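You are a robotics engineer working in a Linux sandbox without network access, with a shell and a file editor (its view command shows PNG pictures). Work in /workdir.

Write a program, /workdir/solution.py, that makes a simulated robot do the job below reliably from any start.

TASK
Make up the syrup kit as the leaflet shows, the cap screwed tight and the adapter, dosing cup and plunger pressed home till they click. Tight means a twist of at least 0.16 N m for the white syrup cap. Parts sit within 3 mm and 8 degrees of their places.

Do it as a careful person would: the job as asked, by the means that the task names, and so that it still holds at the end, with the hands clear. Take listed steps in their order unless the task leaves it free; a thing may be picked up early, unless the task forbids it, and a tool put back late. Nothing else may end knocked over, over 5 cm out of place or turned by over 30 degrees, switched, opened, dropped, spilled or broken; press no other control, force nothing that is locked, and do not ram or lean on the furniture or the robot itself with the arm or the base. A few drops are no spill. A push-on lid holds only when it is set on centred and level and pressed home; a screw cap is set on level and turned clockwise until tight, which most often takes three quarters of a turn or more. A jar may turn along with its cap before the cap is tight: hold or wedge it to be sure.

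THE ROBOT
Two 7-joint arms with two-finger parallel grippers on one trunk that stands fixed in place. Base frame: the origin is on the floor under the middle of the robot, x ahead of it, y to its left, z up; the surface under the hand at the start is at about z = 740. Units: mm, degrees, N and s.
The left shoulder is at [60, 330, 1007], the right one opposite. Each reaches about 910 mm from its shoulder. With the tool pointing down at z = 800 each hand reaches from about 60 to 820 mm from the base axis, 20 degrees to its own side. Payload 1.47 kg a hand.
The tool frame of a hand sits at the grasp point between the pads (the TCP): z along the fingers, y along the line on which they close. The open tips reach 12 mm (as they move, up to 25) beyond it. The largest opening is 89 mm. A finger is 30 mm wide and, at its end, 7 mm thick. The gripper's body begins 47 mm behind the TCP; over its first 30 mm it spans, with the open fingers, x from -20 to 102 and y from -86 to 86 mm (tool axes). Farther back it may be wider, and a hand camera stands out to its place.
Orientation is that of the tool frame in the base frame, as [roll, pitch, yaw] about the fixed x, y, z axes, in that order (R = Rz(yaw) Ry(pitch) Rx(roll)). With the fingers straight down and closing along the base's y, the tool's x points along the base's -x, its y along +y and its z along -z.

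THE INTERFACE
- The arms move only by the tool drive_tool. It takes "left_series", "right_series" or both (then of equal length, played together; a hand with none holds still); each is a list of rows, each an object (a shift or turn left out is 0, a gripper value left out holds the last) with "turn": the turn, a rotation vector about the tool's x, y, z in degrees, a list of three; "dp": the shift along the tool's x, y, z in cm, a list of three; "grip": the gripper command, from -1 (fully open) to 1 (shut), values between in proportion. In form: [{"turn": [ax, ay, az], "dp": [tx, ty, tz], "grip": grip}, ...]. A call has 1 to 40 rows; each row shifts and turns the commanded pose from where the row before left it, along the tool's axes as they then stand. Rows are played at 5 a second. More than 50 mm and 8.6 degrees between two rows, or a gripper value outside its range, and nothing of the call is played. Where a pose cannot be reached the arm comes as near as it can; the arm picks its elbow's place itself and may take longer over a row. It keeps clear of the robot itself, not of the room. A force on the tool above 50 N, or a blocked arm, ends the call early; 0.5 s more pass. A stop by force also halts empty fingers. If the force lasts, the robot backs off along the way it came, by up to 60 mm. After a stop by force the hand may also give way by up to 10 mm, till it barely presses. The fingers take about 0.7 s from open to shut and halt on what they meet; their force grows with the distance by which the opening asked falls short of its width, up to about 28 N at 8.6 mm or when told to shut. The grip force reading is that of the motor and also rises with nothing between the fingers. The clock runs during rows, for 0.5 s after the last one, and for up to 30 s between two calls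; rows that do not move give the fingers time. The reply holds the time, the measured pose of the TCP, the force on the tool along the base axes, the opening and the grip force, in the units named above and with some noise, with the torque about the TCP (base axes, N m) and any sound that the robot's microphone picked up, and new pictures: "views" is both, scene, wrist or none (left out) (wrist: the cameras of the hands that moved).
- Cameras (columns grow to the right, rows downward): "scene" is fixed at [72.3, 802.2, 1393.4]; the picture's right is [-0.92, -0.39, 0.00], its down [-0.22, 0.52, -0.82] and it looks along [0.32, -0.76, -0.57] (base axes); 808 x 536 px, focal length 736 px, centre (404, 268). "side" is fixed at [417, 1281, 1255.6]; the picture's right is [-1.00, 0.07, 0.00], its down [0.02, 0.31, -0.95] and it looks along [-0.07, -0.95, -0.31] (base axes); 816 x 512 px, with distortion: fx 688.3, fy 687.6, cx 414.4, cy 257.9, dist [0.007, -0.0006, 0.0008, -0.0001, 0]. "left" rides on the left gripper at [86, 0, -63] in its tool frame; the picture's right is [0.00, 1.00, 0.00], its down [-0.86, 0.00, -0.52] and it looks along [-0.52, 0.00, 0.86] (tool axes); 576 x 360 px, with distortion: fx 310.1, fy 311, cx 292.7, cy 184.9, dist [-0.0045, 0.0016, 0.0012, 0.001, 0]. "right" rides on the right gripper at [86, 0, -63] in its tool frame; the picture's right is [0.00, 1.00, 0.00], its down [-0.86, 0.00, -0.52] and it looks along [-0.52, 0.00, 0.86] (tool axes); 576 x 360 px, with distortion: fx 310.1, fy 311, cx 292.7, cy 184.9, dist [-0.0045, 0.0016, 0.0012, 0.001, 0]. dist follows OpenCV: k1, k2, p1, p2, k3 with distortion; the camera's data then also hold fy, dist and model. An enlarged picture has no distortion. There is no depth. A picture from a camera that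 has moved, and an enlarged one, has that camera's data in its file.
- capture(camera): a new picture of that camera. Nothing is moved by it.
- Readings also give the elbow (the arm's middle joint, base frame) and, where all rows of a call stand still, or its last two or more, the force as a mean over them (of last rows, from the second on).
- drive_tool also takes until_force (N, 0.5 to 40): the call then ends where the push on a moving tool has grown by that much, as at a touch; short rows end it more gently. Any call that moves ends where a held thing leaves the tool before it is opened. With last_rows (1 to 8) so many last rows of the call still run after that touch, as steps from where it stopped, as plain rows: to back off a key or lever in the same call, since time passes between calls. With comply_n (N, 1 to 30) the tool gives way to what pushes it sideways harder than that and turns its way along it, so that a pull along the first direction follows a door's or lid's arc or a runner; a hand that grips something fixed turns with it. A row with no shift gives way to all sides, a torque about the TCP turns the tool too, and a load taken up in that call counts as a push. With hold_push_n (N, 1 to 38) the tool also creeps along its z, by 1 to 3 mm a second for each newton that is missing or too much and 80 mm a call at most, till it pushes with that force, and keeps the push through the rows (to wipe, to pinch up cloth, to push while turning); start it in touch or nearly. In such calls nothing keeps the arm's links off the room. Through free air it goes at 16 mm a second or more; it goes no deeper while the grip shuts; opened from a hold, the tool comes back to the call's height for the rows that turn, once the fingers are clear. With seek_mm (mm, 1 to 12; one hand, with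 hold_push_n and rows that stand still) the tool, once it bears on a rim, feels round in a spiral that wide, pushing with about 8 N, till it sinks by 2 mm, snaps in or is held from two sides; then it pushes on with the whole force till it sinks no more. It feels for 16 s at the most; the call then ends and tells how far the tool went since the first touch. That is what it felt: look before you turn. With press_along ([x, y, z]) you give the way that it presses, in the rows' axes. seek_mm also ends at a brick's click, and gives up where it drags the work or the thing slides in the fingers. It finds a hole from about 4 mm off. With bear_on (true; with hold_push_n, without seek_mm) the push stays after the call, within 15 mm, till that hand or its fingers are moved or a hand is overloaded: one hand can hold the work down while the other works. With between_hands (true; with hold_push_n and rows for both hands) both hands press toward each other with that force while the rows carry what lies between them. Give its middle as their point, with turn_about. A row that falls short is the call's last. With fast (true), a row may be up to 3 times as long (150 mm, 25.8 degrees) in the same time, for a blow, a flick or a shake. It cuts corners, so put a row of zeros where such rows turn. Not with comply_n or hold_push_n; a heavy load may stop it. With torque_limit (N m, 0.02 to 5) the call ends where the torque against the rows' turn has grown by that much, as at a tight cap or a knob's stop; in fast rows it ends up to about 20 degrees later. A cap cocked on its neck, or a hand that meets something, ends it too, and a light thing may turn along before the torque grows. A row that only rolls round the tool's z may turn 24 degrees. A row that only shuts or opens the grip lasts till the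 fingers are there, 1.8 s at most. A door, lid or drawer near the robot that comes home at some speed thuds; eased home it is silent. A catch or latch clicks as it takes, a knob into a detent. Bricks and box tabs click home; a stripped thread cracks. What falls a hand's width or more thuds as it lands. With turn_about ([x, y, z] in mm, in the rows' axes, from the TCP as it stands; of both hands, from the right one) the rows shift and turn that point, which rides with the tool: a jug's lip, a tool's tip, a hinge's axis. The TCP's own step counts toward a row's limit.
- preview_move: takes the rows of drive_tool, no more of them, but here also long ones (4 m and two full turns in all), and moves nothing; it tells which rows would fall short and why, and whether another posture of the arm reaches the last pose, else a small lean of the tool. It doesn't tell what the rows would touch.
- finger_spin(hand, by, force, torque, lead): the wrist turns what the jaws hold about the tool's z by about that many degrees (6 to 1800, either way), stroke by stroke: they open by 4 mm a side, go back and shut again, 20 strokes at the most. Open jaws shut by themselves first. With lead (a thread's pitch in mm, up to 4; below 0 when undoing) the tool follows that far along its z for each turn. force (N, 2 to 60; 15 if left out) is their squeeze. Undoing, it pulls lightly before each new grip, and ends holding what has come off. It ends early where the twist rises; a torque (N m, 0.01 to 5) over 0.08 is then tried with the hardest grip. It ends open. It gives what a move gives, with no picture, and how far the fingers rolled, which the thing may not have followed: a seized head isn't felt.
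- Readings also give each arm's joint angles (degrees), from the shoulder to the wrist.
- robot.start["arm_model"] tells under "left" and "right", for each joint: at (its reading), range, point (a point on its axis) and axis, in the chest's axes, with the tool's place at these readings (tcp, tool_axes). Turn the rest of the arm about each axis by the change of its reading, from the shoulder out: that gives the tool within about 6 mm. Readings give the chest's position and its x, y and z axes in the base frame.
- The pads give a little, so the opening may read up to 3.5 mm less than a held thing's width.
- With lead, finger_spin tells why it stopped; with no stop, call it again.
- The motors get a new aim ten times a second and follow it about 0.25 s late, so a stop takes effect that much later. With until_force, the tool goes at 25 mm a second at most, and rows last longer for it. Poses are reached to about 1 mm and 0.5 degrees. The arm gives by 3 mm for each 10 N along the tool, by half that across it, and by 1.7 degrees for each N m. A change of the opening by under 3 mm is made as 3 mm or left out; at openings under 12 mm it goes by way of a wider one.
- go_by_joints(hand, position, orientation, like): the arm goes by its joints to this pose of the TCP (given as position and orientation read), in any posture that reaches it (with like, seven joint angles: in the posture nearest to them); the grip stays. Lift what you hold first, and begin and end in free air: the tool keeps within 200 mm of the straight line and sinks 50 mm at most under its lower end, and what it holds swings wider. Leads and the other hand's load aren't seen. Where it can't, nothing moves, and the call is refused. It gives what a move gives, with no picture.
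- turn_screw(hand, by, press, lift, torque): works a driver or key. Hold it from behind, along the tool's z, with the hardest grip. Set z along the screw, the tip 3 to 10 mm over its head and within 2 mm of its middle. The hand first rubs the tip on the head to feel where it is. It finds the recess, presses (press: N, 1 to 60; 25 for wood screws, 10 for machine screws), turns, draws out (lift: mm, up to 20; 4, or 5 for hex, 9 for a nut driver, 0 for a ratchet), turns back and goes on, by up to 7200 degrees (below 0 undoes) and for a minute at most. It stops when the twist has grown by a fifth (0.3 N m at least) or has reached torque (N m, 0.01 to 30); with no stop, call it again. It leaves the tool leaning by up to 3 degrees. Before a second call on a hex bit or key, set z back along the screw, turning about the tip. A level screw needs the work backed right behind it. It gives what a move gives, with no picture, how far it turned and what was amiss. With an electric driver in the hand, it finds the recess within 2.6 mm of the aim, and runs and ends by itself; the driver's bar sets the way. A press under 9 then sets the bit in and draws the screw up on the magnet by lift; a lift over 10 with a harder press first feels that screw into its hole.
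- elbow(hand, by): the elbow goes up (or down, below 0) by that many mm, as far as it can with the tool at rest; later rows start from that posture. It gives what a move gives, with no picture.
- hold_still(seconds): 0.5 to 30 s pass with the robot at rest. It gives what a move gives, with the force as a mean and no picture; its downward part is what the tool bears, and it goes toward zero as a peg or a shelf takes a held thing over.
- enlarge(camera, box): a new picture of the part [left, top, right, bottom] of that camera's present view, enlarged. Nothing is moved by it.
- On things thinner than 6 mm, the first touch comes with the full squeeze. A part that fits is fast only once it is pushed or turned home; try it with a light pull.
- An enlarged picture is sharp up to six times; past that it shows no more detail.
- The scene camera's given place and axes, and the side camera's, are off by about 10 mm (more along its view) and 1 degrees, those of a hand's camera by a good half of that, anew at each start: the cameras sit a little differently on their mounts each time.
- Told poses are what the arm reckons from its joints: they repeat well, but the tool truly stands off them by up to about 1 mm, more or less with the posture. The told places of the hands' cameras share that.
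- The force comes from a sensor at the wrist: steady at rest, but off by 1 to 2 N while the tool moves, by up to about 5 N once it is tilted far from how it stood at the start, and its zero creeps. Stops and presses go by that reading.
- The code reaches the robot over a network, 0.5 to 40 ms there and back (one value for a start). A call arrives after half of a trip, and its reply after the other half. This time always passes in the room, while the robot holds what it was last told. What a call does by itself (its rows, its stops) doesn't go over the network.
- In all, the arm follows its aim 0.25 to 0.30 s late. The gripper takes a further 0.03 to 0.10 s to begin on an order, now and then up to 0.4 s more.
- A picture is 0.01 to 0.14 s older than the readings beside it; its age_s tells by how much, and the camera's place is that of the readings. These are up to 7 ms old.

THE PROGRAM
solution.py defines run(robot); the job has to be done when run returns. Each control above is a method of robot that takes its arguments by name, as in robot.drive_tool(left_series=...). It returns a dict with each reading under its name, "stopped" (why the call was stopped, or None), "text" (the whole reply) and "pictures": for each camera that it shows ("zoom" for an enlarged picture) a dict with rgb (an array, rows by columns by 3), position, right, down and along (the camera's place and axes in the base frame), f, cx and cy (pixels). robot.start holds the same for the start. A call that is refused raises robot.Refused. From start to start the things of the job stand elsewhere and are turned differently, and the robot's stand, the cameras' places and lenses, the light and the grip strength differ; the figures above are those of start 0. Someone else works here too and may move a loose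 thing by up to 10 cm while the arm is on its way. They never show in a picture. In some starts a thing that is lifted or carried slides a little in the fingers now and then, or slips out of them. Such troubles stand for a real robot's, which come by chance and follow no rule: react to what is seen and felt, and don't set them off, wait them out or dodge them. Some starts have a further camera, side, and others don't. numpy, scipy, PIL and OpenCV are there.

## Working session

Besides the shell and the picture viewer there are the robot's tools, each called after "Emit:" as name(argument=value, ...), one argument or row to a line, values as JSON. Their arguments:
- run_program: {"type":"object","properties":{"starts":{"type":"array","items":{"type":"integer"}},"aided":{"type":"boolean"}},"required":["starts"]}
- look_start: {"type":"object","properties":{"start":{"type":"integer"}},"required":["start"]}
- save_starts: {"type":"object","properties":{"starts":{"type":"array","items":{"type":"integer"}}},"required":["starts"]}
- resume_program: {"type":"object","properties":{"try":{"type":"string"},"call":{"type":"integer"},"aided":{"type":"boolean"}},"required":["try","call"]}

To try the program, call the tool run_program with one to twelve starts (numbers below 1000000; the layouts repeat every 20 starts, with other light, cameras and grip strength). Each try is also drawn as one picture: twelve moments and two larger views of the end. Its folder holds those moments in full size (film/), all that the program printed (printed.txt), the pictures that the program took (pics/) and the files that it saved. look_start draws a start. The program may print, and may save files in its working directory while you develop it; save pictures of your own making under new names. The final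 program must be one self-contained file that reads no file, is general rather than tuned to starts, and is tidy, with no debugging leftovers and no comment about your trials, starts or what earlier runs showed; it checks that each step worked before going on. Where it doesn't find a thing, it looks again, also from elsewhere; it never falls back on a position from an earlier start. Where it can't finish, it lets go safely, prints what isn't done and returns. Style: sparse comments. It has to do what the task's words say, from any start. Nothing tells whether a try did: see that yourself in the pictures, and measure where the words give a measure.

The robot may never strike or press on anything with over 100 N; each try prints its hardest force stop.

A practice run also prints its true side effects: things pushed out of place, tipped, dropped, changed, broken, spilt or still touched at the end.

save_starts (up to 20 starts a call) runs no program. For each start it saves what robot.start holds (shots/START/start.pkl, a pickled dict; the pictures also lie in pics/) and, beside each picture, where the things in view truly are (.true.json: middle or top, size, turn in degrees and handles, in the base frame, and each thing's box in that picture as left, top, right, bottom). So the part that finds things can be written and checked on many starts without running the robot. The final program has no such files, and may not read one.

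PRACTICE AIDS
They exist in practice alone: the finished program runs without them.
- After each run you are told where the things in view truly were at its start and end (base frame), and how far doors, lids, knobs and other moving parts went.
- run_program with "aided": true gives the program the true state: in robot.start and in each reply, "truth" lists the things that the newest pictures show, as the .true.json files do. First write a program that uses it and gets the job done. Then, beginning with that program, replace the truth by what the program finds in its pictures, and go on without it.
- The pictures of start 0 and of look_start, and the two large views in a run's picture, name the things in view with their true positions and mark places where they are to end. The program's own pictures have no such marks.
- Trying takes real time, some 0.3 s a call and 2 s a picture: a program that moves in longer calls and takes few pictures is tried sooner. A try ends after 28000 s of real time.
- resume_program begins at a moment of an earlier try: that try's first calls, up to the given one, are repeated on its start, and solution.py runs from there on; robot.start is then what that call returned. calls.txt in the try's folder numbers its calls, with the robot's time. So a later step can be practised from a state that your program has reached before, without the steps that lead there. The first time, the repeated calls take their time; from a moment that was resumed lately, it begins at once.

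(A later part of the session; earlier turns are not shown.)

```bash
cd /workdir; cat dev/p2_vision.py dev/p3_things.py
```

```text
# ---------------------------------------------------------------- pictures

CAMERA_PLACE = np.array([86.0, 0.0, -63.0])
CAMERA_AXES = np.array([[0, 1, 0], [-0.8555, 0, -0.5178], [-0.5178, 0, 0.8555]]).T
CAMERA_FOCAL, CAMERA_CENTRE, CAMERA_SIZE = 310.5, np.array([292.7, 184.9]), np.array([576, 360])


class View:
    """A picture and its camera. mount is the camera's shift and turn off its told place; screen: spheres in the way."""

    def __init__(self, picture, mount, screen):
        self.shade = np.log(picture['rgb'].astype(np.float32) + 10)
        self.size = np.array(self.shade.shape[1::-1])
        self.told = np.array(picture['position'], float), np.array([picture[k] for k in ('right', 'down', 'along')]).T
        self.focal = np.array([picture['f'], picture.get('fy', picture['f'])])
        self.centre = np.array([picture['cx'], picture['cy']]) - 0.5
        self.screen = screen
        self.remount(mount)

    def remount(self, mount):
        self.eye, self.axes = self.told[0] + self.told[1] @ mount[:3], self.told[1] @ rot(mount[3:])

    def project(self, points):
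        local = (points - self.eye) @ self.axes
        return self.centre + self.focal * local[..., :2] / np.maximum(local[..., 2:], 1)

    def onto(self, pixels, z):
        """Where the pixels' rays meet the level z."""
        flat = (np.asarray(pixels, float) - self.centre) / self.focal
        rays = np.concatenate([flat, np.ones_like(flat[..., :1])], -1) @ self.axes.T
        return self.eye + rays * (z - self.eye[2]) / np.minimum(rays[..., 2:], -1e-3)

    def scale(self, point):
        """Pixels to a millimetre at that point."""
        return self.focal[0] / max((point - self.eye) @ self.axes[:, 2], 20)

    def shows(self, points):
        pixels = self.project(points)
        return np.all((pixels >= 3) & (pixels < self.size - 3), -1) & ~screened(self.eye, points, self.screen)


def screened(eye, points, spheres):
    """Which points the spheres hide from the eye."""
    rays, centres = points - eye, spheres[:, :3] - eye
    along = np.clip(unit(rays) @ centres.T, 0, np.linalg.norm(rays, axis=-1, keepdims=True))
    return ((centres ** 2).sum(-1) - 2 * along * (unit(rays) @ centres.T) + along ** 2 < spheres[:, 3] ** 2).any(-1)


def sample(image, pixels):
    flat = pixels.reshape(-1, 2).astype(np.float32)
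    padded = np.resize(flat, (len(flat) // 1024 + 1, 1024, 2))
    values = cv2.remap(image, padded, None, cv2.INTER_LINEAR, borderMode=cv2.BORDER_REPLICATE)
    return values.reshape(-1, *image.shape[2:])[:len(flat)].reshape(pixels.shape[:-1] + image.shape[2:])


def blur(image, sigma):
    return cv2.GaussianBlur(image, (0, 0), sigma)


def chroma(shade):
    return shade[..., ::2] - shade[..., 1:2]


def scan(view, outlines, plane, span, cell):
    """Slides each outline over a plane (a pose) by up to span; returns its best score and the shift that gives it."""
    origin, axes = plane
    eye = (view.eye - origin) @ axes
    marks = []
    for outline in outlines:
        ends = (np.stack([outline[:, 0], outline[:, 0] + 0.1 * outline[:, 1]]) - origin) @ axes
        start, end = (eye + (ends - eye) / np.clip(1 - ends[..., 2:] / eye[2], 0.3, 3))[..., :2]
        bearing = np.round(np.arctan2(*(end - start).T[::-1]) * 8 / np.pi) % 8
        marks.append(np.column_stack([bearing, np.round(start / cell)]).astype(int))
    steps = np.ceil(np.broadcast_to(span, 2) / cell).astype(int)
    low, high = np.vstack(marks)[:, 1:].min(0) - 2, np.vstack(marks)[:, 1:].max(0) + 3
    ranges = [np.arange(a - n, b + n) * cell for a, b, n in zip(low, high, steps)]
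    pixels = view.project(origin + np.stack(np.meshgrid(*ranges, indexing='ij'), -1) @ axes[:, :2].T)
    flat = sample(blur(view.shade, max(0.5, 0.4 * cell * view.scale(origin))), pixels)
    du, dv = np.gradient(blur(flat, 0.8) - blur(flat, 3), axis=(0, 1))
    slopes = np.array([np.linalg.norm(dv * np.cos(t) - du * np.sin(t), axis=-1) for t in np.arange(8) * np.pi / 8])
    edges = slopes / (slopes + 1.5 * np.roll(slopes, 4, 0) + 0.02)
    edges = np.where(np.all((pixels > 2) & (pixels < view.size - 2), -1), edges, 0.2).astype(np.float32)
    found = []
    for mark in marks:
        total = np.zeros(2 * steps + 1, np.float32)
        for k, i, j in mark - [0, *low]:
            total += edges[k, i:i + total.shape[0], j:j + total.shape[1]]
        best = np.array(np.unravel_index(total.argmax(), total.shape))
        found.append((float(total.max()) / (len(mark) + 8), axes[:, :2] @ ((best - steps) * cell)))
    return found


def find_edges(view, outline, reach):
    """For each outline point: its pixel, its normal, and how far along that an edge lies (pixels; nan for none)."""
    pixels = view.project(outline[:, 0])
    along = unit(view.project(outline[:, 0] + 0.1 * outline[:, 1]) - pixels)
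    normals = along[:, ::-1] * [1, -1]
    offsets = np.arange(-np.ceil(reach) - 4, np.ceil(reach) + 4.1, 0.5)
    spots = pixels[:, None] + offsets[:, None] * normals[:, None]
    profile = np.mean([sample(view.shade, spots + k * along[:, None]) for k in (-2, -1, 0, 1, 2)], 0)
    slope = np.linalg.norm(2 * ndimage.gaussian_filter1d(profile, 2, axis=1, order=1, mode='nearest'), axis=-1)
    faint = np.clip(3 * np.percentile(slope, 25), 0.008, 0.03)
    before, peak, after = slope[:, :-2], slope[:, 1:-1], slope[:, 2:]
    merit = np.where((peak > faint) & (peak >= before) & (peak > after), peak ** 0.3, 0)
    merit *= np.exp(-0.5 * (offsets[1:-1] / reach) ** 2) * (np.abs(offsets[1:-1]) <= reach)
    best = np.arange(len(merit)), merit.argmax(1)
    between = 0.25 * (after - before)[best] / np.maximum((2 * peak - before - after)[best], 1e-6)
    return pixels, normals, np.where(merit[best] > 0, offsets[1:-1][best[1]] + between, np.nan)


def clarity(view, outline):
    """How well the picture's slopes run square to an outline, in the weaker half of it."""
    if len(outline) < 12:
        return 0.0
    scale, pixels = view.scale(outline[:, 0].mean(0)), view.project(outline[:, 0])
    along = unit(view.project(outline[:, 0] + 0.1 * outline[:, 1]) - pixels) * scale / 2
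    shade = blur(view.shade, 0.8 * scale)
    square, lengthwise = (np.linalg.norm(sample(shade, pixels + step) - sample(shade, pixels - step), axis=-1)
                          for step in (along[:, ::-1] * [1, -1], along))
    scores = (square / (square + 2 * lengthwise + 0.02))[np.argsort(np.arctan2(*(pixels - pixels.mean(0)).T))]
    return float(np.sort([sector.mean() for sector in np.array_split(scores, 6)])[:3].mean())


def fit(outline_at, pose, views, spread, reach, frame=np.eye(3), slack=0.3):
    """Moves a pose till its outline lies on edges; returns it and the share of the outline that found its edge.

    spread: the shifts and turns to be expected, in the frame's axes. slack: how far the views may disagree.
    """
    weight = 1 / np.maximum([*spread, *[slack * (len(views) > 1)] * 2 * len(views)], 1e-4) ** 2
    moved = np.zeros(len(weight))
    for reach in (reach, reach, reach / 2, reach / 3, reach / 5):
        rows, misses, grain = [], [], []
        for view, own in zip(views, 6 + np.arange(2 * len(views)).reshape(-1, 2)):
            outline = outline_at((pose[0] + view.axes[:, :2] @ moved[own], pose[1]), view)
            if len(outline) < 12:
                continue
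            points, scale = outline[:, 0], view.scale(outline[:, 0].mean(0))
            pixels, normals, offsets = find_edges(view, outline, max(reach * scale, 2.0))
            motions = [*frame.T, *(np.radians(np.cross(axis, points - pose[0])) for axis in frame.T), *view.axes.T[:2]]
            rows.append(np.zeros((len(points), len(weight))))
            for column, motion in zip([*range(6), *own], motions):
                rows[-1][:, column] = ((view.project(points + motion / 100) - pixels) * normals).sum(-1) * 100 / scale
            misses.append(np.nan_to_num(offsets / scale, nan=1e3))
            grain.append(np.full(len(points), max(0.22, 0.7 / scale)))
        if not rows:
            return pose, 0.0
        rows, misses, grain = np.vstack(rows), np.concatenate(misses), np.concatenate(grain)
        width, step = np.maximum(reach / 3, 0.7 * grain), np.zeros(len(weight))
        for _ in range(6):
            trust = 40 * len(views) / len(rows) / width ** 2 / (1 + ((misses - rows @ step) / width) ** 2) ** 2
            step = np.linalg.solve(rows.T * trust @ rows + np.diag(weight), rows.T * trust @ misses - weight * moved)
        moved += step
        pose = pose[0] + frame @ step[:3], rot(frame @ step[3:6]) @ pose[1]
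    return pose, float(np.mean(np.abs(misses - rows @ step) < grain))


# ---------------------------------------------------------------- the things on the table

class Thing:
    """Something of known shape, made of boxes, with an outline to know it by. Its pose is None till it is found."""

    def __init__(self, name, marks, boxes):
        self.name, self.marks, self.boxes, self.pose = name, marks, boxes, None

    def point(self, local, pose=None):
        origin, axes = pose or self.pose
        return origin + np.asarray(local, float) @ axes.T

    def distance(self, points):
        local = (points - self.pose[0]) @ self.pose[1]
        return np.min([box_distance(local, *box) for box in self.boxes], 0)

    def hulls(self):
        return [self.point(lattice(*zip(*box))) for box in self.boxes]

    def edges(self, eye):
        return self.marks

    def likeness(self, pose, view):
        return 1.0

    def outline(self, pose, eye):
        outline = self.edges((eye - pose[0]) @ pose[1]) @ pose[1].T
        outline[:, 0] += pose[0]
        return outline


class Part(Thing):
    """A round part. Its origin is the middle of its top; profile has rows of a radius and a depth below that.

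    marks are further rings: a radius, a depth and the way they face (outward, upward). bore shows through a clear wall.
    """

    def __init__(self, name, profile, marks, tint, grasp, side_grasp, rests, on_edge, bore=()):
        super().__init__(name, marks, None)
        self.radii, self.depths = np.array(profile, float).T
        self.height, self.radius = self.depths[-1], self.radii.max()
        self.tint, self.grasp, self.side_grasp, self.bore = np.array(tint), grasp, side_grasp, bore
        self.rests, self.on_edge = rests, on_edge
        faces = np.vstack([[0, 1], unit(np.column_stack([np.diff(self.depths), np.diff(self.radii)])), [0, -1]])
        corners = [(r, d, faces[i], faces[i + 1]) for i, (r, d) in enumerate(profile)]
        corners += [(r, d, face, face) for r, d, face in marks]
        rims, normals, sharp = [], [], []
        for r, d, above, below in corners:
            rims.append(ring(-d * UP, r, int(np.clip(3.5 * r, 10, 56))))
            outward = unit(rims[-1][:, 0] * LEVEL)
            normals.append(np.stack([outward * face[0] + UP * face[1] for face in (above, below)], 1))
            sharp += [not 0.8 < np.dot(above, below) < 1] * len(outward)
        self.rims, self.normals, self.sharp = np.vstack(rims), np.vstack(normals), np.array(sharp)

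    def distance(self, points):
        local = (points - self.pose[0]) @ self.pose[1]
        flat = np.stack([np.hypot(local[..., 0], local[..., 1]), -local[..., 2]], -1)
        return np.min([box_distance(flat, (-99, d0), (max(r0, r1), d1)) for r0, r1, d0, d1 in self.stages()], 0)

    def stages(self):
        return [s for s in zip(self.radii, self.radii[1:], self.depths, self.depths[1:]) if s[3] > s[2]]

    def hulls(self):
        return [self.point(self.rims[:, 0])]

    def spheres(self):
        """Rows of x, y, z and radius that roughly fill the part."""
        depths = np.linspace(min(self.height / 2, 8), self.height - min(self.height / 2, 8), int(self.height / 10))
        return np.column_stack([-np.outer(depths, UP), np.interp(depths, self.depths, self.radii) + 2])

    def drop(self, axis):
        """How far the origin lies above the lowest point when the part leans along axis."""
        return float(np.max(self.depths * axis[2] + self.radii * np.hypot(axis[0], axis[1])))

    def width(self, start, end):
        return 2 * np.interp(np.linspace(start, end, 30), self.depths, self.radii).max()

    def holds(self, level):
        """Ways to take the part as it stands or lies: the fingers' slant to its axis, its pose in the tool frame, its width."""
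        lean = angle(self.pose[1][:, 2], UP)
        if 45 < lean < 125:
            depth, middle = self.side_grasp, self.point(-self.side_grasp * UP)
            bite = min(middle[2] - level(middle) - 3, 17)
            ways = [(lean - tilt, 0, share * bite - 15.5 * abs(np.sin(np.radians(tilt))), self.width(depth - 7, depth))
                    for tilt in (45, 35, 22, 0, -25)[:5 if self.height > 15 else 4] for share in (1, 0.6)]
        elif lean <= 45:
            depth = self.grasp
            ways = [(slant, 9 if slant else 0, 0, self.width(0, depth)) for slant in (0, 17, 34)]
        else:
            depth = max(self.height - 10, 8)
            ways = [(slant, -9, 0, self.width(depth, self.height)) for slant in (135, 155)]
        for slant, along_tips, past_axis, width in ways:
            for side in (1, -1) if slant else (1,):
                axes = rot([0, side * slant, 0]) @ downward(0)
                origin = [side * along_tips, 0, finger_reach(width)] - axes @ [-side * past_axis, 0, -depth]
                yield slant, (origin, axes), width

    def likeness(self, pose, view):
        """How well the colour at that pose agrees with the part's own."""
        depths = np.linspace(0.5, self.height / 2, 5)
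        inside = np.vstack([ring(-d * UP, 0.7 * np.interp(d, self.depths, self.radii), 12)[:, 0] for d in depths])
        points = self.point(inside, pose)
        if view.shows(points).sum() < 5:
            return 0.0
        misses = np.linalg.norm(chroma(sample(view.shade, view.project(points[view.shows(points)]))) - self.tint, axis=-1)
        return float(np.clip(1.7 - np.percentile(misses, 30) / 0.35, 0, 1))

    def contrast(self, pose, view):
        """How far the colour along the part's middle differs from that on both sides of it."""
        depths = np.linspace(0.15, 0.85, 12) * self.height
        middle, radii = self.point(-np.outer(depths, UP), pose), np.interp(depths, self.depths, self.radii)[:, None]
        side, shade = unit(np.cross(pose[1][:, 2], view.eye - pose[0])), blur(view.shade, 0.7 * view.scale(pose[0]))
        inside = np.median([sample(shade, view.project(middle + k * radii * side)) for k in np.linspace(-0.6, 0.6, 5)], 0)
        steps = np.array([inside - sample(shade, view.project(middle + k * (radii + 3.5) * side)) for k in (-1, 1)])
        return float(np.median((np.linalg.norm(chroma(steps), axis=-1) + np.abs(steps.mean(-1)) / 2).min(0)))

    def edges(self, eye):
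        def flanks(stages):
            for r0, r1, d0, d1 in stages:
                cosine = (r0 - (r1 - r0) / (d1 - d0) * (eye[2] + d0)) / max(np.hypot(eye[0], eye[1]), 1e-6)
< truncated lines 277-305 >
...-10, -120), (215, 300, 3))])
        top, side, far_side = (0, 1), (1, 0), (-1, 0)
        self.bottle = Part('bottle', [(12.47, 0), (12.47, 17.5), (17.2, 23.5), (20.1, 33), (20.1, 92.2), (18.3, 94)],
                           [(9.35, 0, top), *((20.1, d, side) for d in (35.5, 43.9, 77.5))], (0.25, -0.1), 16, 55, [0, 90], [])
        self.adapter = Part('adapter', [(12.05, 0), (12.05, 1.8), (9.05, 1.8), (9.05, 11.2), (7.8, 12.6)], [(2.15, 0, top)],
                            (-0.5, -0.05), 4, 7, [0, 72, 180], [25, 40])
        self.cap = Part('cap', [(14.85, 0), (15.9, 1.15), (15.9, 20)], [(16.1, 2.3, side)], (0, 0), 12, 10, [0, 90, 180], [16, 25])
        self.cup = Part('cup', [(18, 0), (18, 20.3)], [(18, -1, far_side), *((18, d, side) for d in (5, 10, 15))],
                        (0, 0), 9, 10, [0, 90, 180], [15, 23])
        self.barrel = Part('barrel', [(13, 0), (13, 2), (7.6, 2), (7.6, 66.8), (5.2, 70), (2, 70), (2, 76)],
                           [(6.3, 0, top)], (0, 0), 8, 35, [85], [78, 93], bore=[(6.3, 6.3, 6, 66)])
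        self.plunger = Part('plunger', [(9, 0), (9, 2), (5.17, 2), (5.17, 72.6), (5.6, 72.6), (5.6, 77.5), (4.45, 80)], [],
                            (0.35, 0.65), 8, 32, [87], [80, 94])
        self.parts = [self.bottle, self.adapter, self.cap, self.cup, self.barrel, self.plunger]
        self.seats = {self.bottle: Seat(self.holder, self.BIG_HOLE, 32, 20),
                      self.adapter: Seat(self.bottle, [0, 0, 0], 10.8, 6),
                      self.cap: Seat(self.adapter, [0, 0, 0], 16.3, 7),
                      self.cup: Seat(self.cap, [0, 0, 0], 20.3, 10),
                      self.barrel: Seat(self.holder, self.SMALL_HOLE, 32, 16),
                      self.plunger: Seat(self.barrel, [0, 0, 0], 65, 25)}
        self.kit, self.clicks = [self.holder], 0

    def over_seat(self, part, depth):
        """The part's pose when its lower end is that deep in its seat."""
        seat = self.seats[part]
        return seat.base.point(seat.mouth) + (part.height - depth) * UP, np.eye(3)

    def is_seated(self, part):
        seat = self.seats[part]
        if seat.base not in self.kit:
            return False
        off = part.point(-part.height * UP) - seat.base.point(seat.mouth)
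        return length(off * LEVEL) < 9 and -off[2] > seat.enough and angle(part.pose[1][:, 2], UP) < 8

    def made_places(self, part):
        """Lists of poses that a part may have in a place made for it: its seat, and the plunger's stand."""
        seat = self.seats[part]
        if seat.base in self.kit:
            yield [self.over_seat(part, depth) for depth in np.arange(seat.depth, 0.6 * seat.enough, -4)]
        if part is self.plunger:
            yield [(self.board.point(self.PLUNGER_STAND), np.eye(3))]

    def shift_kit(self, thing, pose):
        """Sets a thing's pose; where it belongs to the kit, the rest of that goes along."""
        if thing in self.kit:
            origin, axes = self.holder.pose
            moved = pose if thing is self.holder else (origin + (pose[0] - thing.pose[0]) * LEVEL, axes)
            for member in self.kit[::-1]:
                member.pose = compose(moved, relative(self.holder.pose, member.pose))
        thing.pose = pose

    def things(self, ignore=()):
        things = [self.board, self.stands, self.holder, self.leaflet, *self.parts]
        return [thing for thing in things if thing.pose and thing not in ignore]

    def distance(self, points, ignore=()):
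        """To the table, the wall on the right, the robot's stand and the things found so far."""
        bounds = [points[..., 2] - TABLE_Z, points[..., 1] - self.wall, box_distance(points, (-300, -420, 0), (130, 420, 880))]
        return np.min(bounds + [thing.distance(points) for thing in self.things(ignore)], 0)

    def level(self, point):
        """The height of the board or the table under a point."""
        return BOARD_Z if self.off_board(point) < 0 else TABLE_Z

    def off_board(self, points):
        """How far points lie beyond the board's edge, seen from above."""
        return box_distance(((points - self.board.pose[0]) @ self.board.pose[1])[..., :2], (-150, -330), (150, 330))

    def seen(self, thing):
        """A function that gives what a view shows of the thing's outline at a pose."""
        def outline_at(pose, view):
            outline = thing.outline(pose, view.eye)
            outline = outline[view.shows(outline[:, 0])]
            path = outline[:, :1] + np.geomspace(1.5, 200, 24)[:, None] * unit(view.eye - outline[:, :1])
            for other in self.things([thing, self.board, self.leaflet]):
                carried = thing is self.holder and other in self.kit
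                clear = (other.distance(thing.point((path - pose[0]) @ pose[1]) if carried else path) > -0.3).all(1)
                outline, path = outline[clear], path[clear]
            return outline
        return outline_at

    def search(self, thing, view, poses, span, cell, spread, tries=3, frame=np.eye(3)):
        """Tries the poses, shifted by up to span along the frame's x and y, and fits the best; returns it and its merit."""
        outline_at = self.seen(thing)
        outlines = [thing.outline(pose, view.eye) if np.max(span) > 20 else outline_at(pose, view) for pose in poses]
        choices = [(pose, outline) for pose, outline in zip(poses, outlines) if len(outline) >= 12]
        if not choices:
            return None, 0.0
        middle = np.vstack([outline[:, 0] for _, outline in choices]).mean(0)
        found = scan(view, [outline for _, outline in choices], (middle, frame), span, cell)
        results = []
        for i in np.argsort([-score for score, _ in found])[:tries]:
            pose = choices[i][0]
            pose, support = fit(outline_at, (pose[0] + found[i][1], pose[1]), [view], spread, 2.5 * cell, frame)
            shown = len(outline_at(pose, view)) / len(thing.outline(pose, view.eye))
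            results.append((pose, support * min(1.0, shown / 0.5) * thing.likeness(pose, view)))
        return max(results, key=lambda result: result[1])

    def confirm(self, thing, pose, views, spread, reach, slack):
        """Fits a pose to several views at once; returns it and its merit."""
        outline_at = self.seen(thing)
        pose, support = fit(outline_at, pose, views, spread, reach, slack=slack)
        outlines = [outline_at(pose, view) for view in views]
        clear, like = np.average([(clarity(view, outline), thing.likeness(pose, view)) for view, outline in zip(views, outlines)],
                                 0, [len(outline) + 0.1 for outline in outlines])
        return pose, np.sqrt(support * clear) * like

    def measure(self, thing, views, tilt):
        """The pose of a thing near where it was, and its merit. tilt: how far it may lean unexpectedly."""
        middle, spread = np.vstack(thing.hulls()).mean(0), [5, 5, 2, tilt, tilt, 3]
        turns = range(-12, 13, 2) if 45 < angle(thing.pose[1][:, 2], UP) < 135 else [0]
        poses = [compose((middle, rot(turn * UP)), (thing.pose[0] - middle, thing.pose[1])) for turn in turns]
        frames = [np.eye(3) if angle(view.eye - middle, UP) < 60 else upright(view.eye - middle) for view in views]
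        found = [self.search(thing, view, poses, 12, 0.5, spread, frame=frame) for view, frame in zip(views, frames)]
        fits = [self.confirm(thing, pose, views, spread, 1.2, 0.3) for pose, _ in found if pose]
        return max(fits, key=lambda result: result[1], default=(None, 0))

    def measure_held(self, part, view, tool, hold):
        """The pose in the tool frame of a part that may have slid or swung between the fingers, and its merit."""
        axis, side, found = tool[1] @ hold[1][:, 2], tool[1][:, 1], []
        if abs(axis @ unit(part.point(-part.height / 2 * UP, compose(tool, hold)) - view.eye)) > 0.9:
            axis = np.cross(axis, side)
        normal = unit(np.cross(side, axis))
        frame = np.column_stack([side, np.cross(normal, side), normal])
        for swings, span, spread in ([0], 3, [0.5, 1.5, 0.3, 2, 1, 1]), (range(-24, 25, 3), (4, 12), [1, 4, 1, 5, 3, 3]):
            poses = [compose(tool, compose((PADS, rot([0, swing, 0])), (hold[0] - PADS, hold[1]))) for swing in swings]
            found.append(self.search(part, view, poses, span, 0.4, spread, 4, frame))
        pose, merit = found[found[1][1] > found[0][1] + 0.12]
        return pose and relative(tool, pose), merit

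    def find_flat(self, thing, view):
        """Looks for the board, the holder or the leaflet in a wide picture: anywhere, or round where it was."""
        ahead, level, yaws, slope, cell = {self.board: (470, BOARD_Z, range(-14, 15, 2), 0, 5.0),
                                           self.holder: (470, HOLDER_Z, range(0, 360, 6), 0, 2.5),
                                           self.leaflet: (700, TABLE_Z, range(-125, -54, 3), 62, 2.5)}[thing]
        middle, span = (thing.pose[0], 130) if thing.pose else (np.array([ahead, 0, level]), 400)
        poses = [(middle, rot([0, 0, yaw]) @ rot([slope, 0, 0])) for yaw in yaws]
        pose, merit = self.search(thing, view, poses, span, cell, [9, 9, 4, 0.5, 0.5, 4], 5)
        if pose:
            pose = view.onto(view.project(pose[0]), level), rot(azimuth(pose[1][:, 0]) * UP) @ rot([slope, 0, 0])
        return pose, merit

    def find_part(self, part, view, spot):
        """Looks for a part round the place where a spot is seen; yields a pose and its merit for each way it may rest."""
        size, off_board = np.hypot(part.height / 2, part.radius), self.off_board(spot)
        near = view.project(spot + lattice(np.arange(-14, 15, 2), np.arange(-14, 15, 2), [0]))
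        if np.percentile(np.linalg.norm(chroma(sample(view.shade, near)) - part.tint, axis=-1), 8) > 0.3:
            return
        level = HOLDER_Z if spot[2] > HOLDER_Z else BOARD_Z if off_board < 8 else TABLE_Z
        ways = [([lean], level, 4 if lean % 180 else 0.3) for lean in part.rests]
        if abs(off_board) < size + 5:
            ways.append((part.on_edge, TABLE_Z, 4))
        for leans, floor, sway in ways:
            poses = []
            for lean in leans:
                for yaw in np.linspace(0, 360, int(3 * size * np.sin(np.radians(lean))) + 1, endpoint=False):
                    axis = rot([0, 0, yaw]) @ rot([0, lean, 0]) @ UP
                    middle = view.onto(view.project(spot), floor + part.drop(axis) - axis[2] * part.height / 2)
                    pose = middle + axis * part.height / 2, upright(axis)
                    lowest = part.point(part.rims[(part.rims[:, 0] @ pose[1][2]).argmin(), 0], pose)
                    if leans is not part.on_edge or self.off_board(lowest) - self.off_board(middle) > 0.3 * size:
                        poses.append(pose)
            yield self.search(part, view, poses, 14 + 0.5 * size, 1.0, [5, 5, sway / 4, sway, sway, 3])

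    def verify(self, part, pose, views):
        """Fits a guessed pose to the views that show it best, one from each place; returns it and its merit."""
        shown = sorted(((view.shows(part.outline(pose, view.eye)[:, 0]).mean(), view) for view in views), key=lambda pair: pair[0])
        views = list({tuple(view.eye.round(-1)): view for share, view in shown if share >= 0.7 * shown[-1][0]}.values())
        sway = 0.3 if abs(pose[1][2, 2]) > 0.9998 else 3
        pose, merit = max((self.confirm(part, pose, views, [5, 5, sway, sway, sway, 3], reach, 1.0) for reach in (5, 2)),
                          key=lambda result: result[1])
        if all(length(pose[0] - place[0]) > 8 for places in self.made_places(part) for place in places):
            body = np.vstack([part.rims[:, 0], np.linspace(0, -part.height, 10)[:, None] * UP])
            merit *= np.interp(abs(self.distance(part.point(body, pose)).min()), [3, 12], [1, 0])
            merit *= np.interp(np.mean([part.contrast(pose, view) for view in views]), [0, 0.07], [0.4, 1])
        usual = angle(pose[1][:, 2], UP) < 45 or part is self.barrel
        return pose, merit * (1 if usual else 0.7) * (1 if len(views) > 1 else 0.9) * min(1.0, shown[-1][0] / 0.7)

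    def recognise(self, guesses, views):
        """Gives each part the guessed pose that holds up best in all views, with no two parts in one place."""
        checked = []
        for part in self.parts:
            tried = []
            for _, pose, merit in sorted((guess for guess in guesses if guess[0] is part), key=lambda guess: -guess[2]):
                if merit > 0.24 and len(tried) < 14 and all(length(pose[0] - other) > 3 for other in tried):
                    tried.append(pose[0])
                    checked.append((part, *self.verify(part, pose, views)))
        for part, pose, merit in sorted(checked, key=lambda guess: -guess[2]):
            middle = part.point(-part.height / 2 * UP, pose)
            free = all(other.distance(middle) > 4 for other in self.parts if other.pose and other not in self.kit)
            if free and not part.pose and merit > (0.28 if part is self.barrel else 0.35):
                part.pose = pose
                if self.is_seated(part):
                    self.kit.append(part)

    def spots(self, view, margin):
        """Places on the board and that far round it where something unknown stands out, the clearest first."""
        grid = np.stack(np.meshgrid(*map(np.arange, view.size)), -1)
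        places = view.onto(grid, BOARD_Z)
        off_board = self.off_board(places)
        odd = np.full(off_board.shape, 0.4, np.float32)
        for outside in off_board, -off_board:
            nearest = ndimage.distance_transform_edt(outside > -7, return_distances=False, return_indices=True)
            ground = cv2.medianBlur(np.clip(view.shade[tuple(nearest)] * 45, 0, 255).astype(np.uint8), 55) / np.float32(45)
            change = blur(view.shade - ground, 1.2)
            light = change.mean(-1)
            contrast = np.linalg.norm(chroma(change), axis=-1) + 0.25 * np.maximum(light, 0) + 0.3 * np.maximum(-light - 0.35, 0)
            odd = np.where(outside < 3, np.minimum(odd, contrast), odd)
        free = ((off_board < margin) & (places[..., 1] > self.wall + 30)
                & ((places - self.board.pose[0]) @ self.board.pose[1][:, 0] > -178)).astype(np.uint8)
        for hull in [hull for thing in self.things([self.board]) for hull in thing.hulls()]:
            if ((hull - view.eye) @ view.axes[:, 2]).min() > 20:
                cv2.fillConvexPoly(free, cv2.convexHull(view.project(hull).astype(np.int32)), 0)
        for *centre, radius in view.screen:
            cv2.circle(free, view.project(np.array(centre)).astype(int).tolist(), int(1.4 * radius * view.scale(centre)), 0, -1)
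        odd = blur(cv2.morphologyEx(odd * cv2.erode(free, np.ones((5, 5))), cv2.MORPH_OPEN, np.ones((4, 4))), 4)
        peaks = (odd == ndimage.maximum_filter(odd, 17)) & (odd > 0.03)
        return view.onto(grid[peaks][np.argsort(-odd[peaks])], BOARD_Z + 8)
```

```bash
cd /workdir; sed -n 112,155p dev/p3_things.py; cat dev/p4_arm.py
```

```text
        side, shade = unit(np.cross(pose[1][:, 2], view.eye - pose[0])), blur(view.shade, 0.7 * view.scale(pose[0]))
        inside = np.median([sample(shade, view.project(middle + k * radii * side)) for k in np.linspace(-0.6, 0.6, 5)], 0)
        steps = np.array([inside - sample(shade, view.project(middle + k * (radii + 3.5) * side)) for k in (-1, 1)])
        return float(np.median((np.linalg.norm(chroma(steps), axis=-1) + np.abs(steps.mean(-1)) / 2).min(0)))

    def edges(self, eye):
        def flanks(stages):
            for r0, r1, d0, d1 in stages:
                cosine = (r0 - (r1 - r0) / (d1 - d0) * (eye[2] + d0)) / max(np.hypot(eye[0], eye[1]), 1e-6)
                for side in (1, -1) if abs(cosine) < 0.97 and d1 - d0 > 2.2 else ():
                    outward = heading(azimuth(eye) + side * np.degrees(np.arccos(cosine)))
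                    count = int((d1 - d0) * length(unit(eye) * LEVEL) / (2 if self.bore else 1.2)) + 1
                    yield line(r0 * outward - d0 * UP, r1 * outward - d1 * UP, count)

        facing = (self.normals * (eye - self.rims[:, :1])).sum(-1) > 0
        outline = np.vstack([self.rims[np.where(self.sharp, facing.any(1), facing[:, 0] != facing[:, 1])], *flanks(self.stages())])
        points, rays = outline[:, :1], eye - outline[:, :1]
        depths = np.concatenate([self.depths[:-1] + 0.01, np.linspace(0, self.height, 30)])
        shares = (-depths - points[..., 2]) / np.where(rays[..., 2], rays[..., 2], 1e-9)
        away = np.linalg.norm((points + shares[..., None] * rays)[..., :2], axis=-1)
        hidden = ((shares > 0.002) & (away < np.interp(depths, self.depths, self.radii) - 0.08)).any(1)
        return np.vstack([outline[~hidden], *flanks(self.bore)])


Seat = namedtuple('Seat', 'base mouth depth enough')


class Room:
    BIG_HOLE, SMALL_HOLE, PLUNGER_STAND = [-22.05, 0, 0], [34.07, 0, 0], [-40, -175, 80]

    def __init__(self):
        self.wall = -545.0
        self.board = Thing('board', rectangle((-150, -330), (150, 330), 8), [((-150, -330, -8), (150, 330, 0))])
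        self.stands = Thing('stands', None, [((-56, y - 16, 0), (-24, y + 16, 26)) for y in (-175, -120)])
        self.holder = Thing('holder', np.vstack([rectangle((-52.07, -28), (52.07, 28), 4), ring(self.BIG_HOLE, 20.65, 48),
                                                 ring(self.SMALL_HOLE, 8.18, 24)]), [((-52, -28, -36), (52, 28, 0))])
        self.leaflet = Thing('leaflet', np.vstack([rectangle((38, 15), (165, 85), 5), ring([73, 50, 0], 24, 30)]),
                             [((-215, -10, -120), (215, 300, 3))])
        top, side, far_side = (0, 1), (1, 0), (-1, 0)
        self.bottle = Part('bottle', [(12.47, 0), (12.47, 17.5), (17.2, 23.5), (20.1, 33), (20.1, 92.2), (18.3, 94)],
                           [(9.35, 0, top), *((20.1, d, side) for d in (35.5, 43.9, 77.5))], (0.25, -0.1), 16, 55, [0, 90], [])
        self.adapter = Part('adapter', [(12.05, 0), (12.05, 1.8), (9.05, 1.8), (9.05, 11.2), (7.8, 12.6)], [(2.15, 0, top)],
                            (-0.5, -0.05), 4, 7, [0, 72, 180], [25, 40])
        self.cap = Part('cap', [(14.85, 0), (15.9, 1.15), (15.9, 20)], [(16.1, 2.3, side)], (0, 0), 12, 10, [0, 90, 180], [16, 25])
# ---------------------------------------------------------------- moving

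class Arm:
    def __init__(self, robot, hand, room):
        self.robot, self.hand, self.room = robot, hand, room
        self.chain = Chain(robot.start, hand)
        self.mount = np.zeros(6)
        self.reply = robot.start
        self.part = self.hold = self.taken_from = self.other = None
        centres, radii = self.chain.spheres(self.joints, gripper_spheres(FULL_OPENING))
        room.wall = min(room.wall, (centres[0, :, 1] - radii).min() - 15)

    def reading(self, name):
        return np.array(self.reply[f'{self.hand}_{name}'], float)

    @property
    def pose(self):
        return self.reading('position'), Rotation.from_euler('xyz', self.reading('orientation'), degrees=True).as_matrix()

    @property
    def joints(self):
        return self.reading('joint angles')

    @property
    def opening(self):
        return float(self.reading('width'))

    @property
    def load(self):
        """Spheres, in the tool frame, for the part in the hand."""
        return placed(self.hold, self.part.spheres()) if self.part else np.zeros((0, 4))

    def call(self, control, **arguments):
        """Calls one of the robot's controls; returns whether something stopped it."""
        self.reply = self.other.reply = getattr(self.robot, control)(**arguments)
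        self.room.clicks += any(re.match('heard.*(snap|click)', row) for row in self.reply['text'].splitlines())
        if self.part and (self.opening < 3 or 'left the tool' in (self.reply['stopped'] or '')):
            lost, self.part = self.part, None
            raise Trouble(f'the {lost.name} slipped out of the fingers')
        return bool(self.reply['stopped'])

    def play(self, rows, **options):
        return self.call('drive_tool', **{self.hand + '_series': rows}, **options)

    def follow(self, poses, **options):
        """Drives the tool through the poses, from the first, at which it stands."""
        return self.play([{'dp': (shift / 10).tolist(), 'turn': rotvec(turn).tolist()}
                          for shift, turn in map(relative, poses, poses[1:])], **options)

    def move(self, position, rotation=None, step=25.0, **options):
        here = self.pose
        goal = np.array(position, float), here[1] if rotation is None else rotation
        return self.follow(straight(here, goal, step), **options)

    def shift(self, by, **options):
        return self.move(self.pose[0] + by, **options)

    def settle(self, goal, rotation, point, within=0.2):
        """Brings a point that rides with the tool to the goal, correcting what the arm misses."""
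        for _ in range(4):
            far = length(compose(self.pose, (point, rotation))[0] - goal) > 3
            if self.move(goal - rotation @ point, rotation, step=8, **({'until_force': 6} if far else {})):
                raise Trouble(f'the {self.hand} hand met something')
            miss = length(compose(self.pose, (point, rotation))[0] - goal)
            if miss < within:
                break
        if miss > 2:
            raise Trouble(f'the {self.hand} hand fell short')

    def can_move(self, by, margin=10):
        position, R = self.pose
        joints, reached = self.chain.inverse(position + np.outer([0.33, 0.67, 1], by), R, [self.joints] * 3)
        return reached.all() and self.clearance(joints).min() > min(margin, self.clearance(self.joints)[0] - 1)

    def bear(self, force, spot):
        """Pushes down with that force, making up for the arm's drift so as to stay over the spot."""
        position, R = self.pose
        felt, outward = self.reading('force'), unit((position - self.chain.points[0]) * LEVEL)
        slide = (spot - position + 0.15 * felt) * LEVEL - 0.2 * (force - max(felt[2], 0)) * outward
        self.play([{'dp': (slide @ R / 30).tolist()}] * 3 + [{}] * 2, hold_push_n=force, bear_on=True)

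    def ease_off(self):
        force = max(self.reading('force')[2], 0)
        self.shift(force * (0.3 * UP + 0.2 * unit((self.pose[0] - self.chain.points[0]) * LEVEL)), step=3)

    def grip(self, opening):
        self.play([{'grip': float(np.clip(1 - 2 * opening / FULL_OPENING, -1, 1))}])
        return self.opening

    def rest(self, seconds=0.5):
        """Lets the arm come to rest; returns the mean force."""
        self.call('hold_still', seconds=seconds)
        return self.reading('force')

    def screen(self, with_load=True):
        """Spheres, in the base frame, for the fingers and what they hold."""
        spheres = gripper_spheres(self.opening) + [0, 0, 0, 1.5]
        return placed(self.pose, np.vstack([spheres[spheres[:, 0] < 20], self.load[:None if with_load else 0]]))

    def pixels(self, points):
        """Where points lie in the camera's full picture, and how deep."""
        position, R = self.pose
        axes = R @ CAMERA_AXES
        local = (np.atleast_2d(points) - position - R @ CAMERA_PLACE - axes @ self.mount[:3]) @ axes @ rot(self.mount[3:])
        depth = np.maximum(local[:, 2:], 1)
        return CAMERA_CENTRE + CAMERA_FOCAL * local[:, :2] / depth, depth

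    def view(self, picture, with_load=True):
        """The camera is taken to ride on the tool as that is read, so that pictures and moves agree."""
        axes = np.array([picture[k] for k in ('right', 'down', 'along')]).T
        place = self.pose[0] + axes @ CAMERA_AXES.T @ CAMERA_PLACE
        return View({**picture, 'position': place}, self.mount, self.screen(with_load))

    def picture(self):
        self.rest()
        return self.view(self.robot.capture(camera=self.hand)['pictures'][self.hand])

    def close_up(self, points, margin, with_load=True):
        """An enlarged picture that takes in the points, with a margin (mm) around them."""
        pixels, depth = self.pixels(points)
        half = np.ptp(pixels, axis=0) / 2 + CAMERA_FOCAL * margin / depth.min()
        half = CAMERA_SIZE * np.clip((half / CAMERA_SIZE).max(), 1 / 12, 0.48)
        middle = np.clip((pixels.min(0) + pixels.max(0)) / 2, half, CAMERA_SIZE - half)
        box = [int(round(v)) for v in (*(middle - half), *(middle + half))]
        return self.view(self.robot.enlarge(camera=self.hand, box=box)['pictures']['zoom'], with_load)

    def clearance(self, joints, opening=None, ignore=()):
        """For each posture, the least gap to the room and the other arm.

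        With an opening given, it is for a plan: the hand is taken to be empty and the other arm parked.
        """
        planned = opening is not None
        hand = gripper_spheres(opening) if planned else np.vstack([gripper_spheres(self.opening), self.load])
        centres, radii = self.chain.spheres(joints, hand)
        gaps = self.room.distance(centres, ignore) - radii - np.where(radii > 30, 12, 0)
        others, sizes = self.other.chain.spheres(PARKED if planned else self.other.joints, gripper_spheres(FULL_OPENING))
        big, large = radii > 8.5, sizes > 7.5
        between = np.linalg.norm(centres[:, big, None] - others[0, large], axis=-1) - sizes[large]
        gaps[:, big] = np.minimum(gaps[:, big], between.min(-1) - radii[big] - 35)
        return gaps.min(1)

    def postures(self, positions, rotations):
        """Elbow-up postures for a batch of poses, and which of them are reached."""
        positions = np.atleast_2d(positions)
        rotations = np.broadcast_to(rotations, (len(positions), 3, 3))
        way = positions - 200 * rotations[:, :, 2] - self.chain.points[0]
        bearing = np.degrees(np.arctan2(way[:, 1], way[:, 0]))
        yaw = np.degrees(np.arctan2(-rotations[:, 0, 1], rotations[:, 1, 1])) + 180
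        joints, reached = np.tile([0.0, 0, 0, 110, 0, 65, 0], (len(positions), 1)), np.zeros(len(positions), bool)
        joints[:, 0] = -self.chain.side * bearing
        joints[:, 6] = (self.chain.side * (yaw - bearing) + 180) % 360 - 180
        for wrist in (0, 70, -70):
            left = np.flatnonzero(~reached & (np.linalg.norm(way, axis=1) < 780))
            if len(left):
                found, good = self.chain.inverse(positions[left], rotations[left], joints[left] + [0, 0, 0, 0, wrist, 0, 0])
                good &= (np.abs(found[:, 4]) < 120) & (found[:, 5] > -50) & (found[:, 5] < 130) & (found[:, 3] > 25)
                joints[left[good]], reached[left[good]] = found[good], True
        return joints, reached

    def route(self, goal):
        """Postures that lead to the goal, as low as they can while keeping clear of things; None if there are none."""
        here = self.joints
        seeds = np.linspace(here, goal, int(np.abs(goal - here)[:6].max() / 35) + 2)
        tcp, tool = self.chain.forward(seeds)[:2]
        ways = [[goal]] if len(seeds) == 2 else []
        for rise, back in ((0, 0), (50, 0), (120, 30), (200, 80), (280, 140)):
            lifted = tcp + back * unit((self.chain.points[0] - tcp) * LEVEL)
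            lifted[:, 2] = np.maximum(tcp[:, 2], max(tcp[[0, -1], 2].min() + rise, tcp[[0, -1], 2].max() if rise else 0))
            vias, reached = self.chain.inverse(lifted, tool, seeds)
            needed = reached & (np.linalg.norm(lifted - tcp, axis=1) > 15)
            ways.append([via if lift else seed for i, (via, seed, lift) in enumerate(zip(vias, seeds, needed))
                         if lift or 0 < i < len(seeds) - 1] + [goal])
        ways += [[np.append(via[:6], roll), goal] for via in (RAISED, PARKED) for roll in (here[6], goal[6])]
        ends = self.clearance(np.array([here, goal])) - 2
        for margin in (30, 12):
            for way in ways:
                path = np.vstack([np.linspace(a, b, int(np.abs(b - a).max() / 3) + 2) for a, b in zip([here] + way, way)])
                gone = np.linalg.norm(self.chain.forward(path)[0][:, None] - tcp[[0, -1]], axis=-1)
                if (self.clearance(path) >= np.minimum(margin, (ends + np.maximum(gone - 60, 0) / 10).min(1))).all():
                    return way
        return None

    def travel(self, goal, pose=None):
        """Goes by the joints to a posture; pose is the exact pose that the posture stands for."""
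        way = self.route(goal)
        if not way:
            raise Trouble(f'there is no free way for the {self.hand} arm')
        for via in way:
            start, count = self.joints, int(np.abs(via - self.joints)[:6].max() / (15 if self.part else 50)) + 1
            for i in range(1, count + 1):
                joints = start + (via - start) * i / count
                exact = pose and via is goal and i == count
                self.step_to(joints, pose if exact else tuple(v[0] for v in self.chain.forward(joints)[:2]))

    def step_to(self, joints, pose):
        try:
            stopped = self.call('go_by_joints', hand=self.hand, position=pose[0].tolist(), like=joints.tolist(),
                                orientation=Rotation.from_matrix(pose[1]).as_euler('xyz', degrees=True).tolist())
        except self.robot.Refused:
            stopped = np.abs(joints - self.joints).max() > 120 or self.move(*pose)
        if stopped or length(self.pose[0] - pose[0]) > 6:
            raise Trouble(f'the {self.hand} arm did not get to its goal')

    def low_way(self, goal):
        """Poses that lead to a posture no higher than the things in the way call for; empty if there are none."""
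        ends = np.array([self.joints, goal])
        seeds = np.linspace(*ends, int((np.abs(goal - self.joints) / [2, 2, 2, 2, 6, 6, 6]).max()) + 3)
        tcp, tool = self.chain.forward(seeds)[:2]
        apart = np.linalg.norm((tcp[:, None] - tcp) * LEVEL, axis=-1)
        margins = np.minimum(15, (self.clearance(ends) - 2 + apart[:, [0, -1]] / 2).min(1))
        way = tcp.copy()
        way[1:-1, 2] = tcp[[0, -1], 2].min()
        for _ in range(25):
            way[:, 2] = (way[:, 2] - 2 * apart).max(1)
            joints, reached = self.chain.inverse(way, tool, seeds)
            tight = self.clearance(joints) < margins
            if not reached.all() or joints[:, 5].min() < 12:
                break
            if not tight.any():
                return [*zip(way, tool), (tcp[-1], tool[-1])]
            way[tight, 2] += 8
        return []

    def ferry(self, goal):
        """Takes the part in the hand to a posture, low and slowly so that a slip does little harm."""
        poses = [self.pose]
        for pose in self.low_way(goal):
            poses += straight(poses[-1], pose, 20)[1:]
        for first in range(0, len(poses) - 1, 40):
            if self.follow(poses[first:first + 41]):
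                raise Trouble(f'the {self.hand} arm met something on its way')
        self.travel(goal)

    def lift(self):
        """Lifts the part in the hand clear of what is round it."""
        spheres, rises = placed(self.pose, self.load), np.arange(0, 130, 5)
        gaps = (self.room.distance(spheres[:, :3] + rises[:, None, None] * UP) - spheres[:, 3]).min(1)
        self.shift(rises[(np.minimum(gaps, 15) - rises / 100).argmax()] * UP, step=6)

    def visit(self, poses):
        """Goes to the first of the poses that can be reached with room to spare; returns whether there was one."""
        joints, reached = self.postures(*map(np.array, zip(*poses)))
        for i in np.flatnonzero(reached & (self.clearance(joints) > 25)):
            if self.route(joints[i]):
                self.travel(joints[i], poses[i])
                return True
        return False

    def park(self):
        if np.abs(self.joints - PARKED).max() > 8:
            self.travel(PARKED)


def viewpoint(target, yaw, tilt, distance, aside=(0, 0)):
    """The tool's pose from which its camera sees the target at that distance."""
    R = downward(yaw, tilt)
    return target - distance * R @ CAMERA_AXES @ unit([*aside, 1]) - R @ CAMERA_PLACE, R
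```

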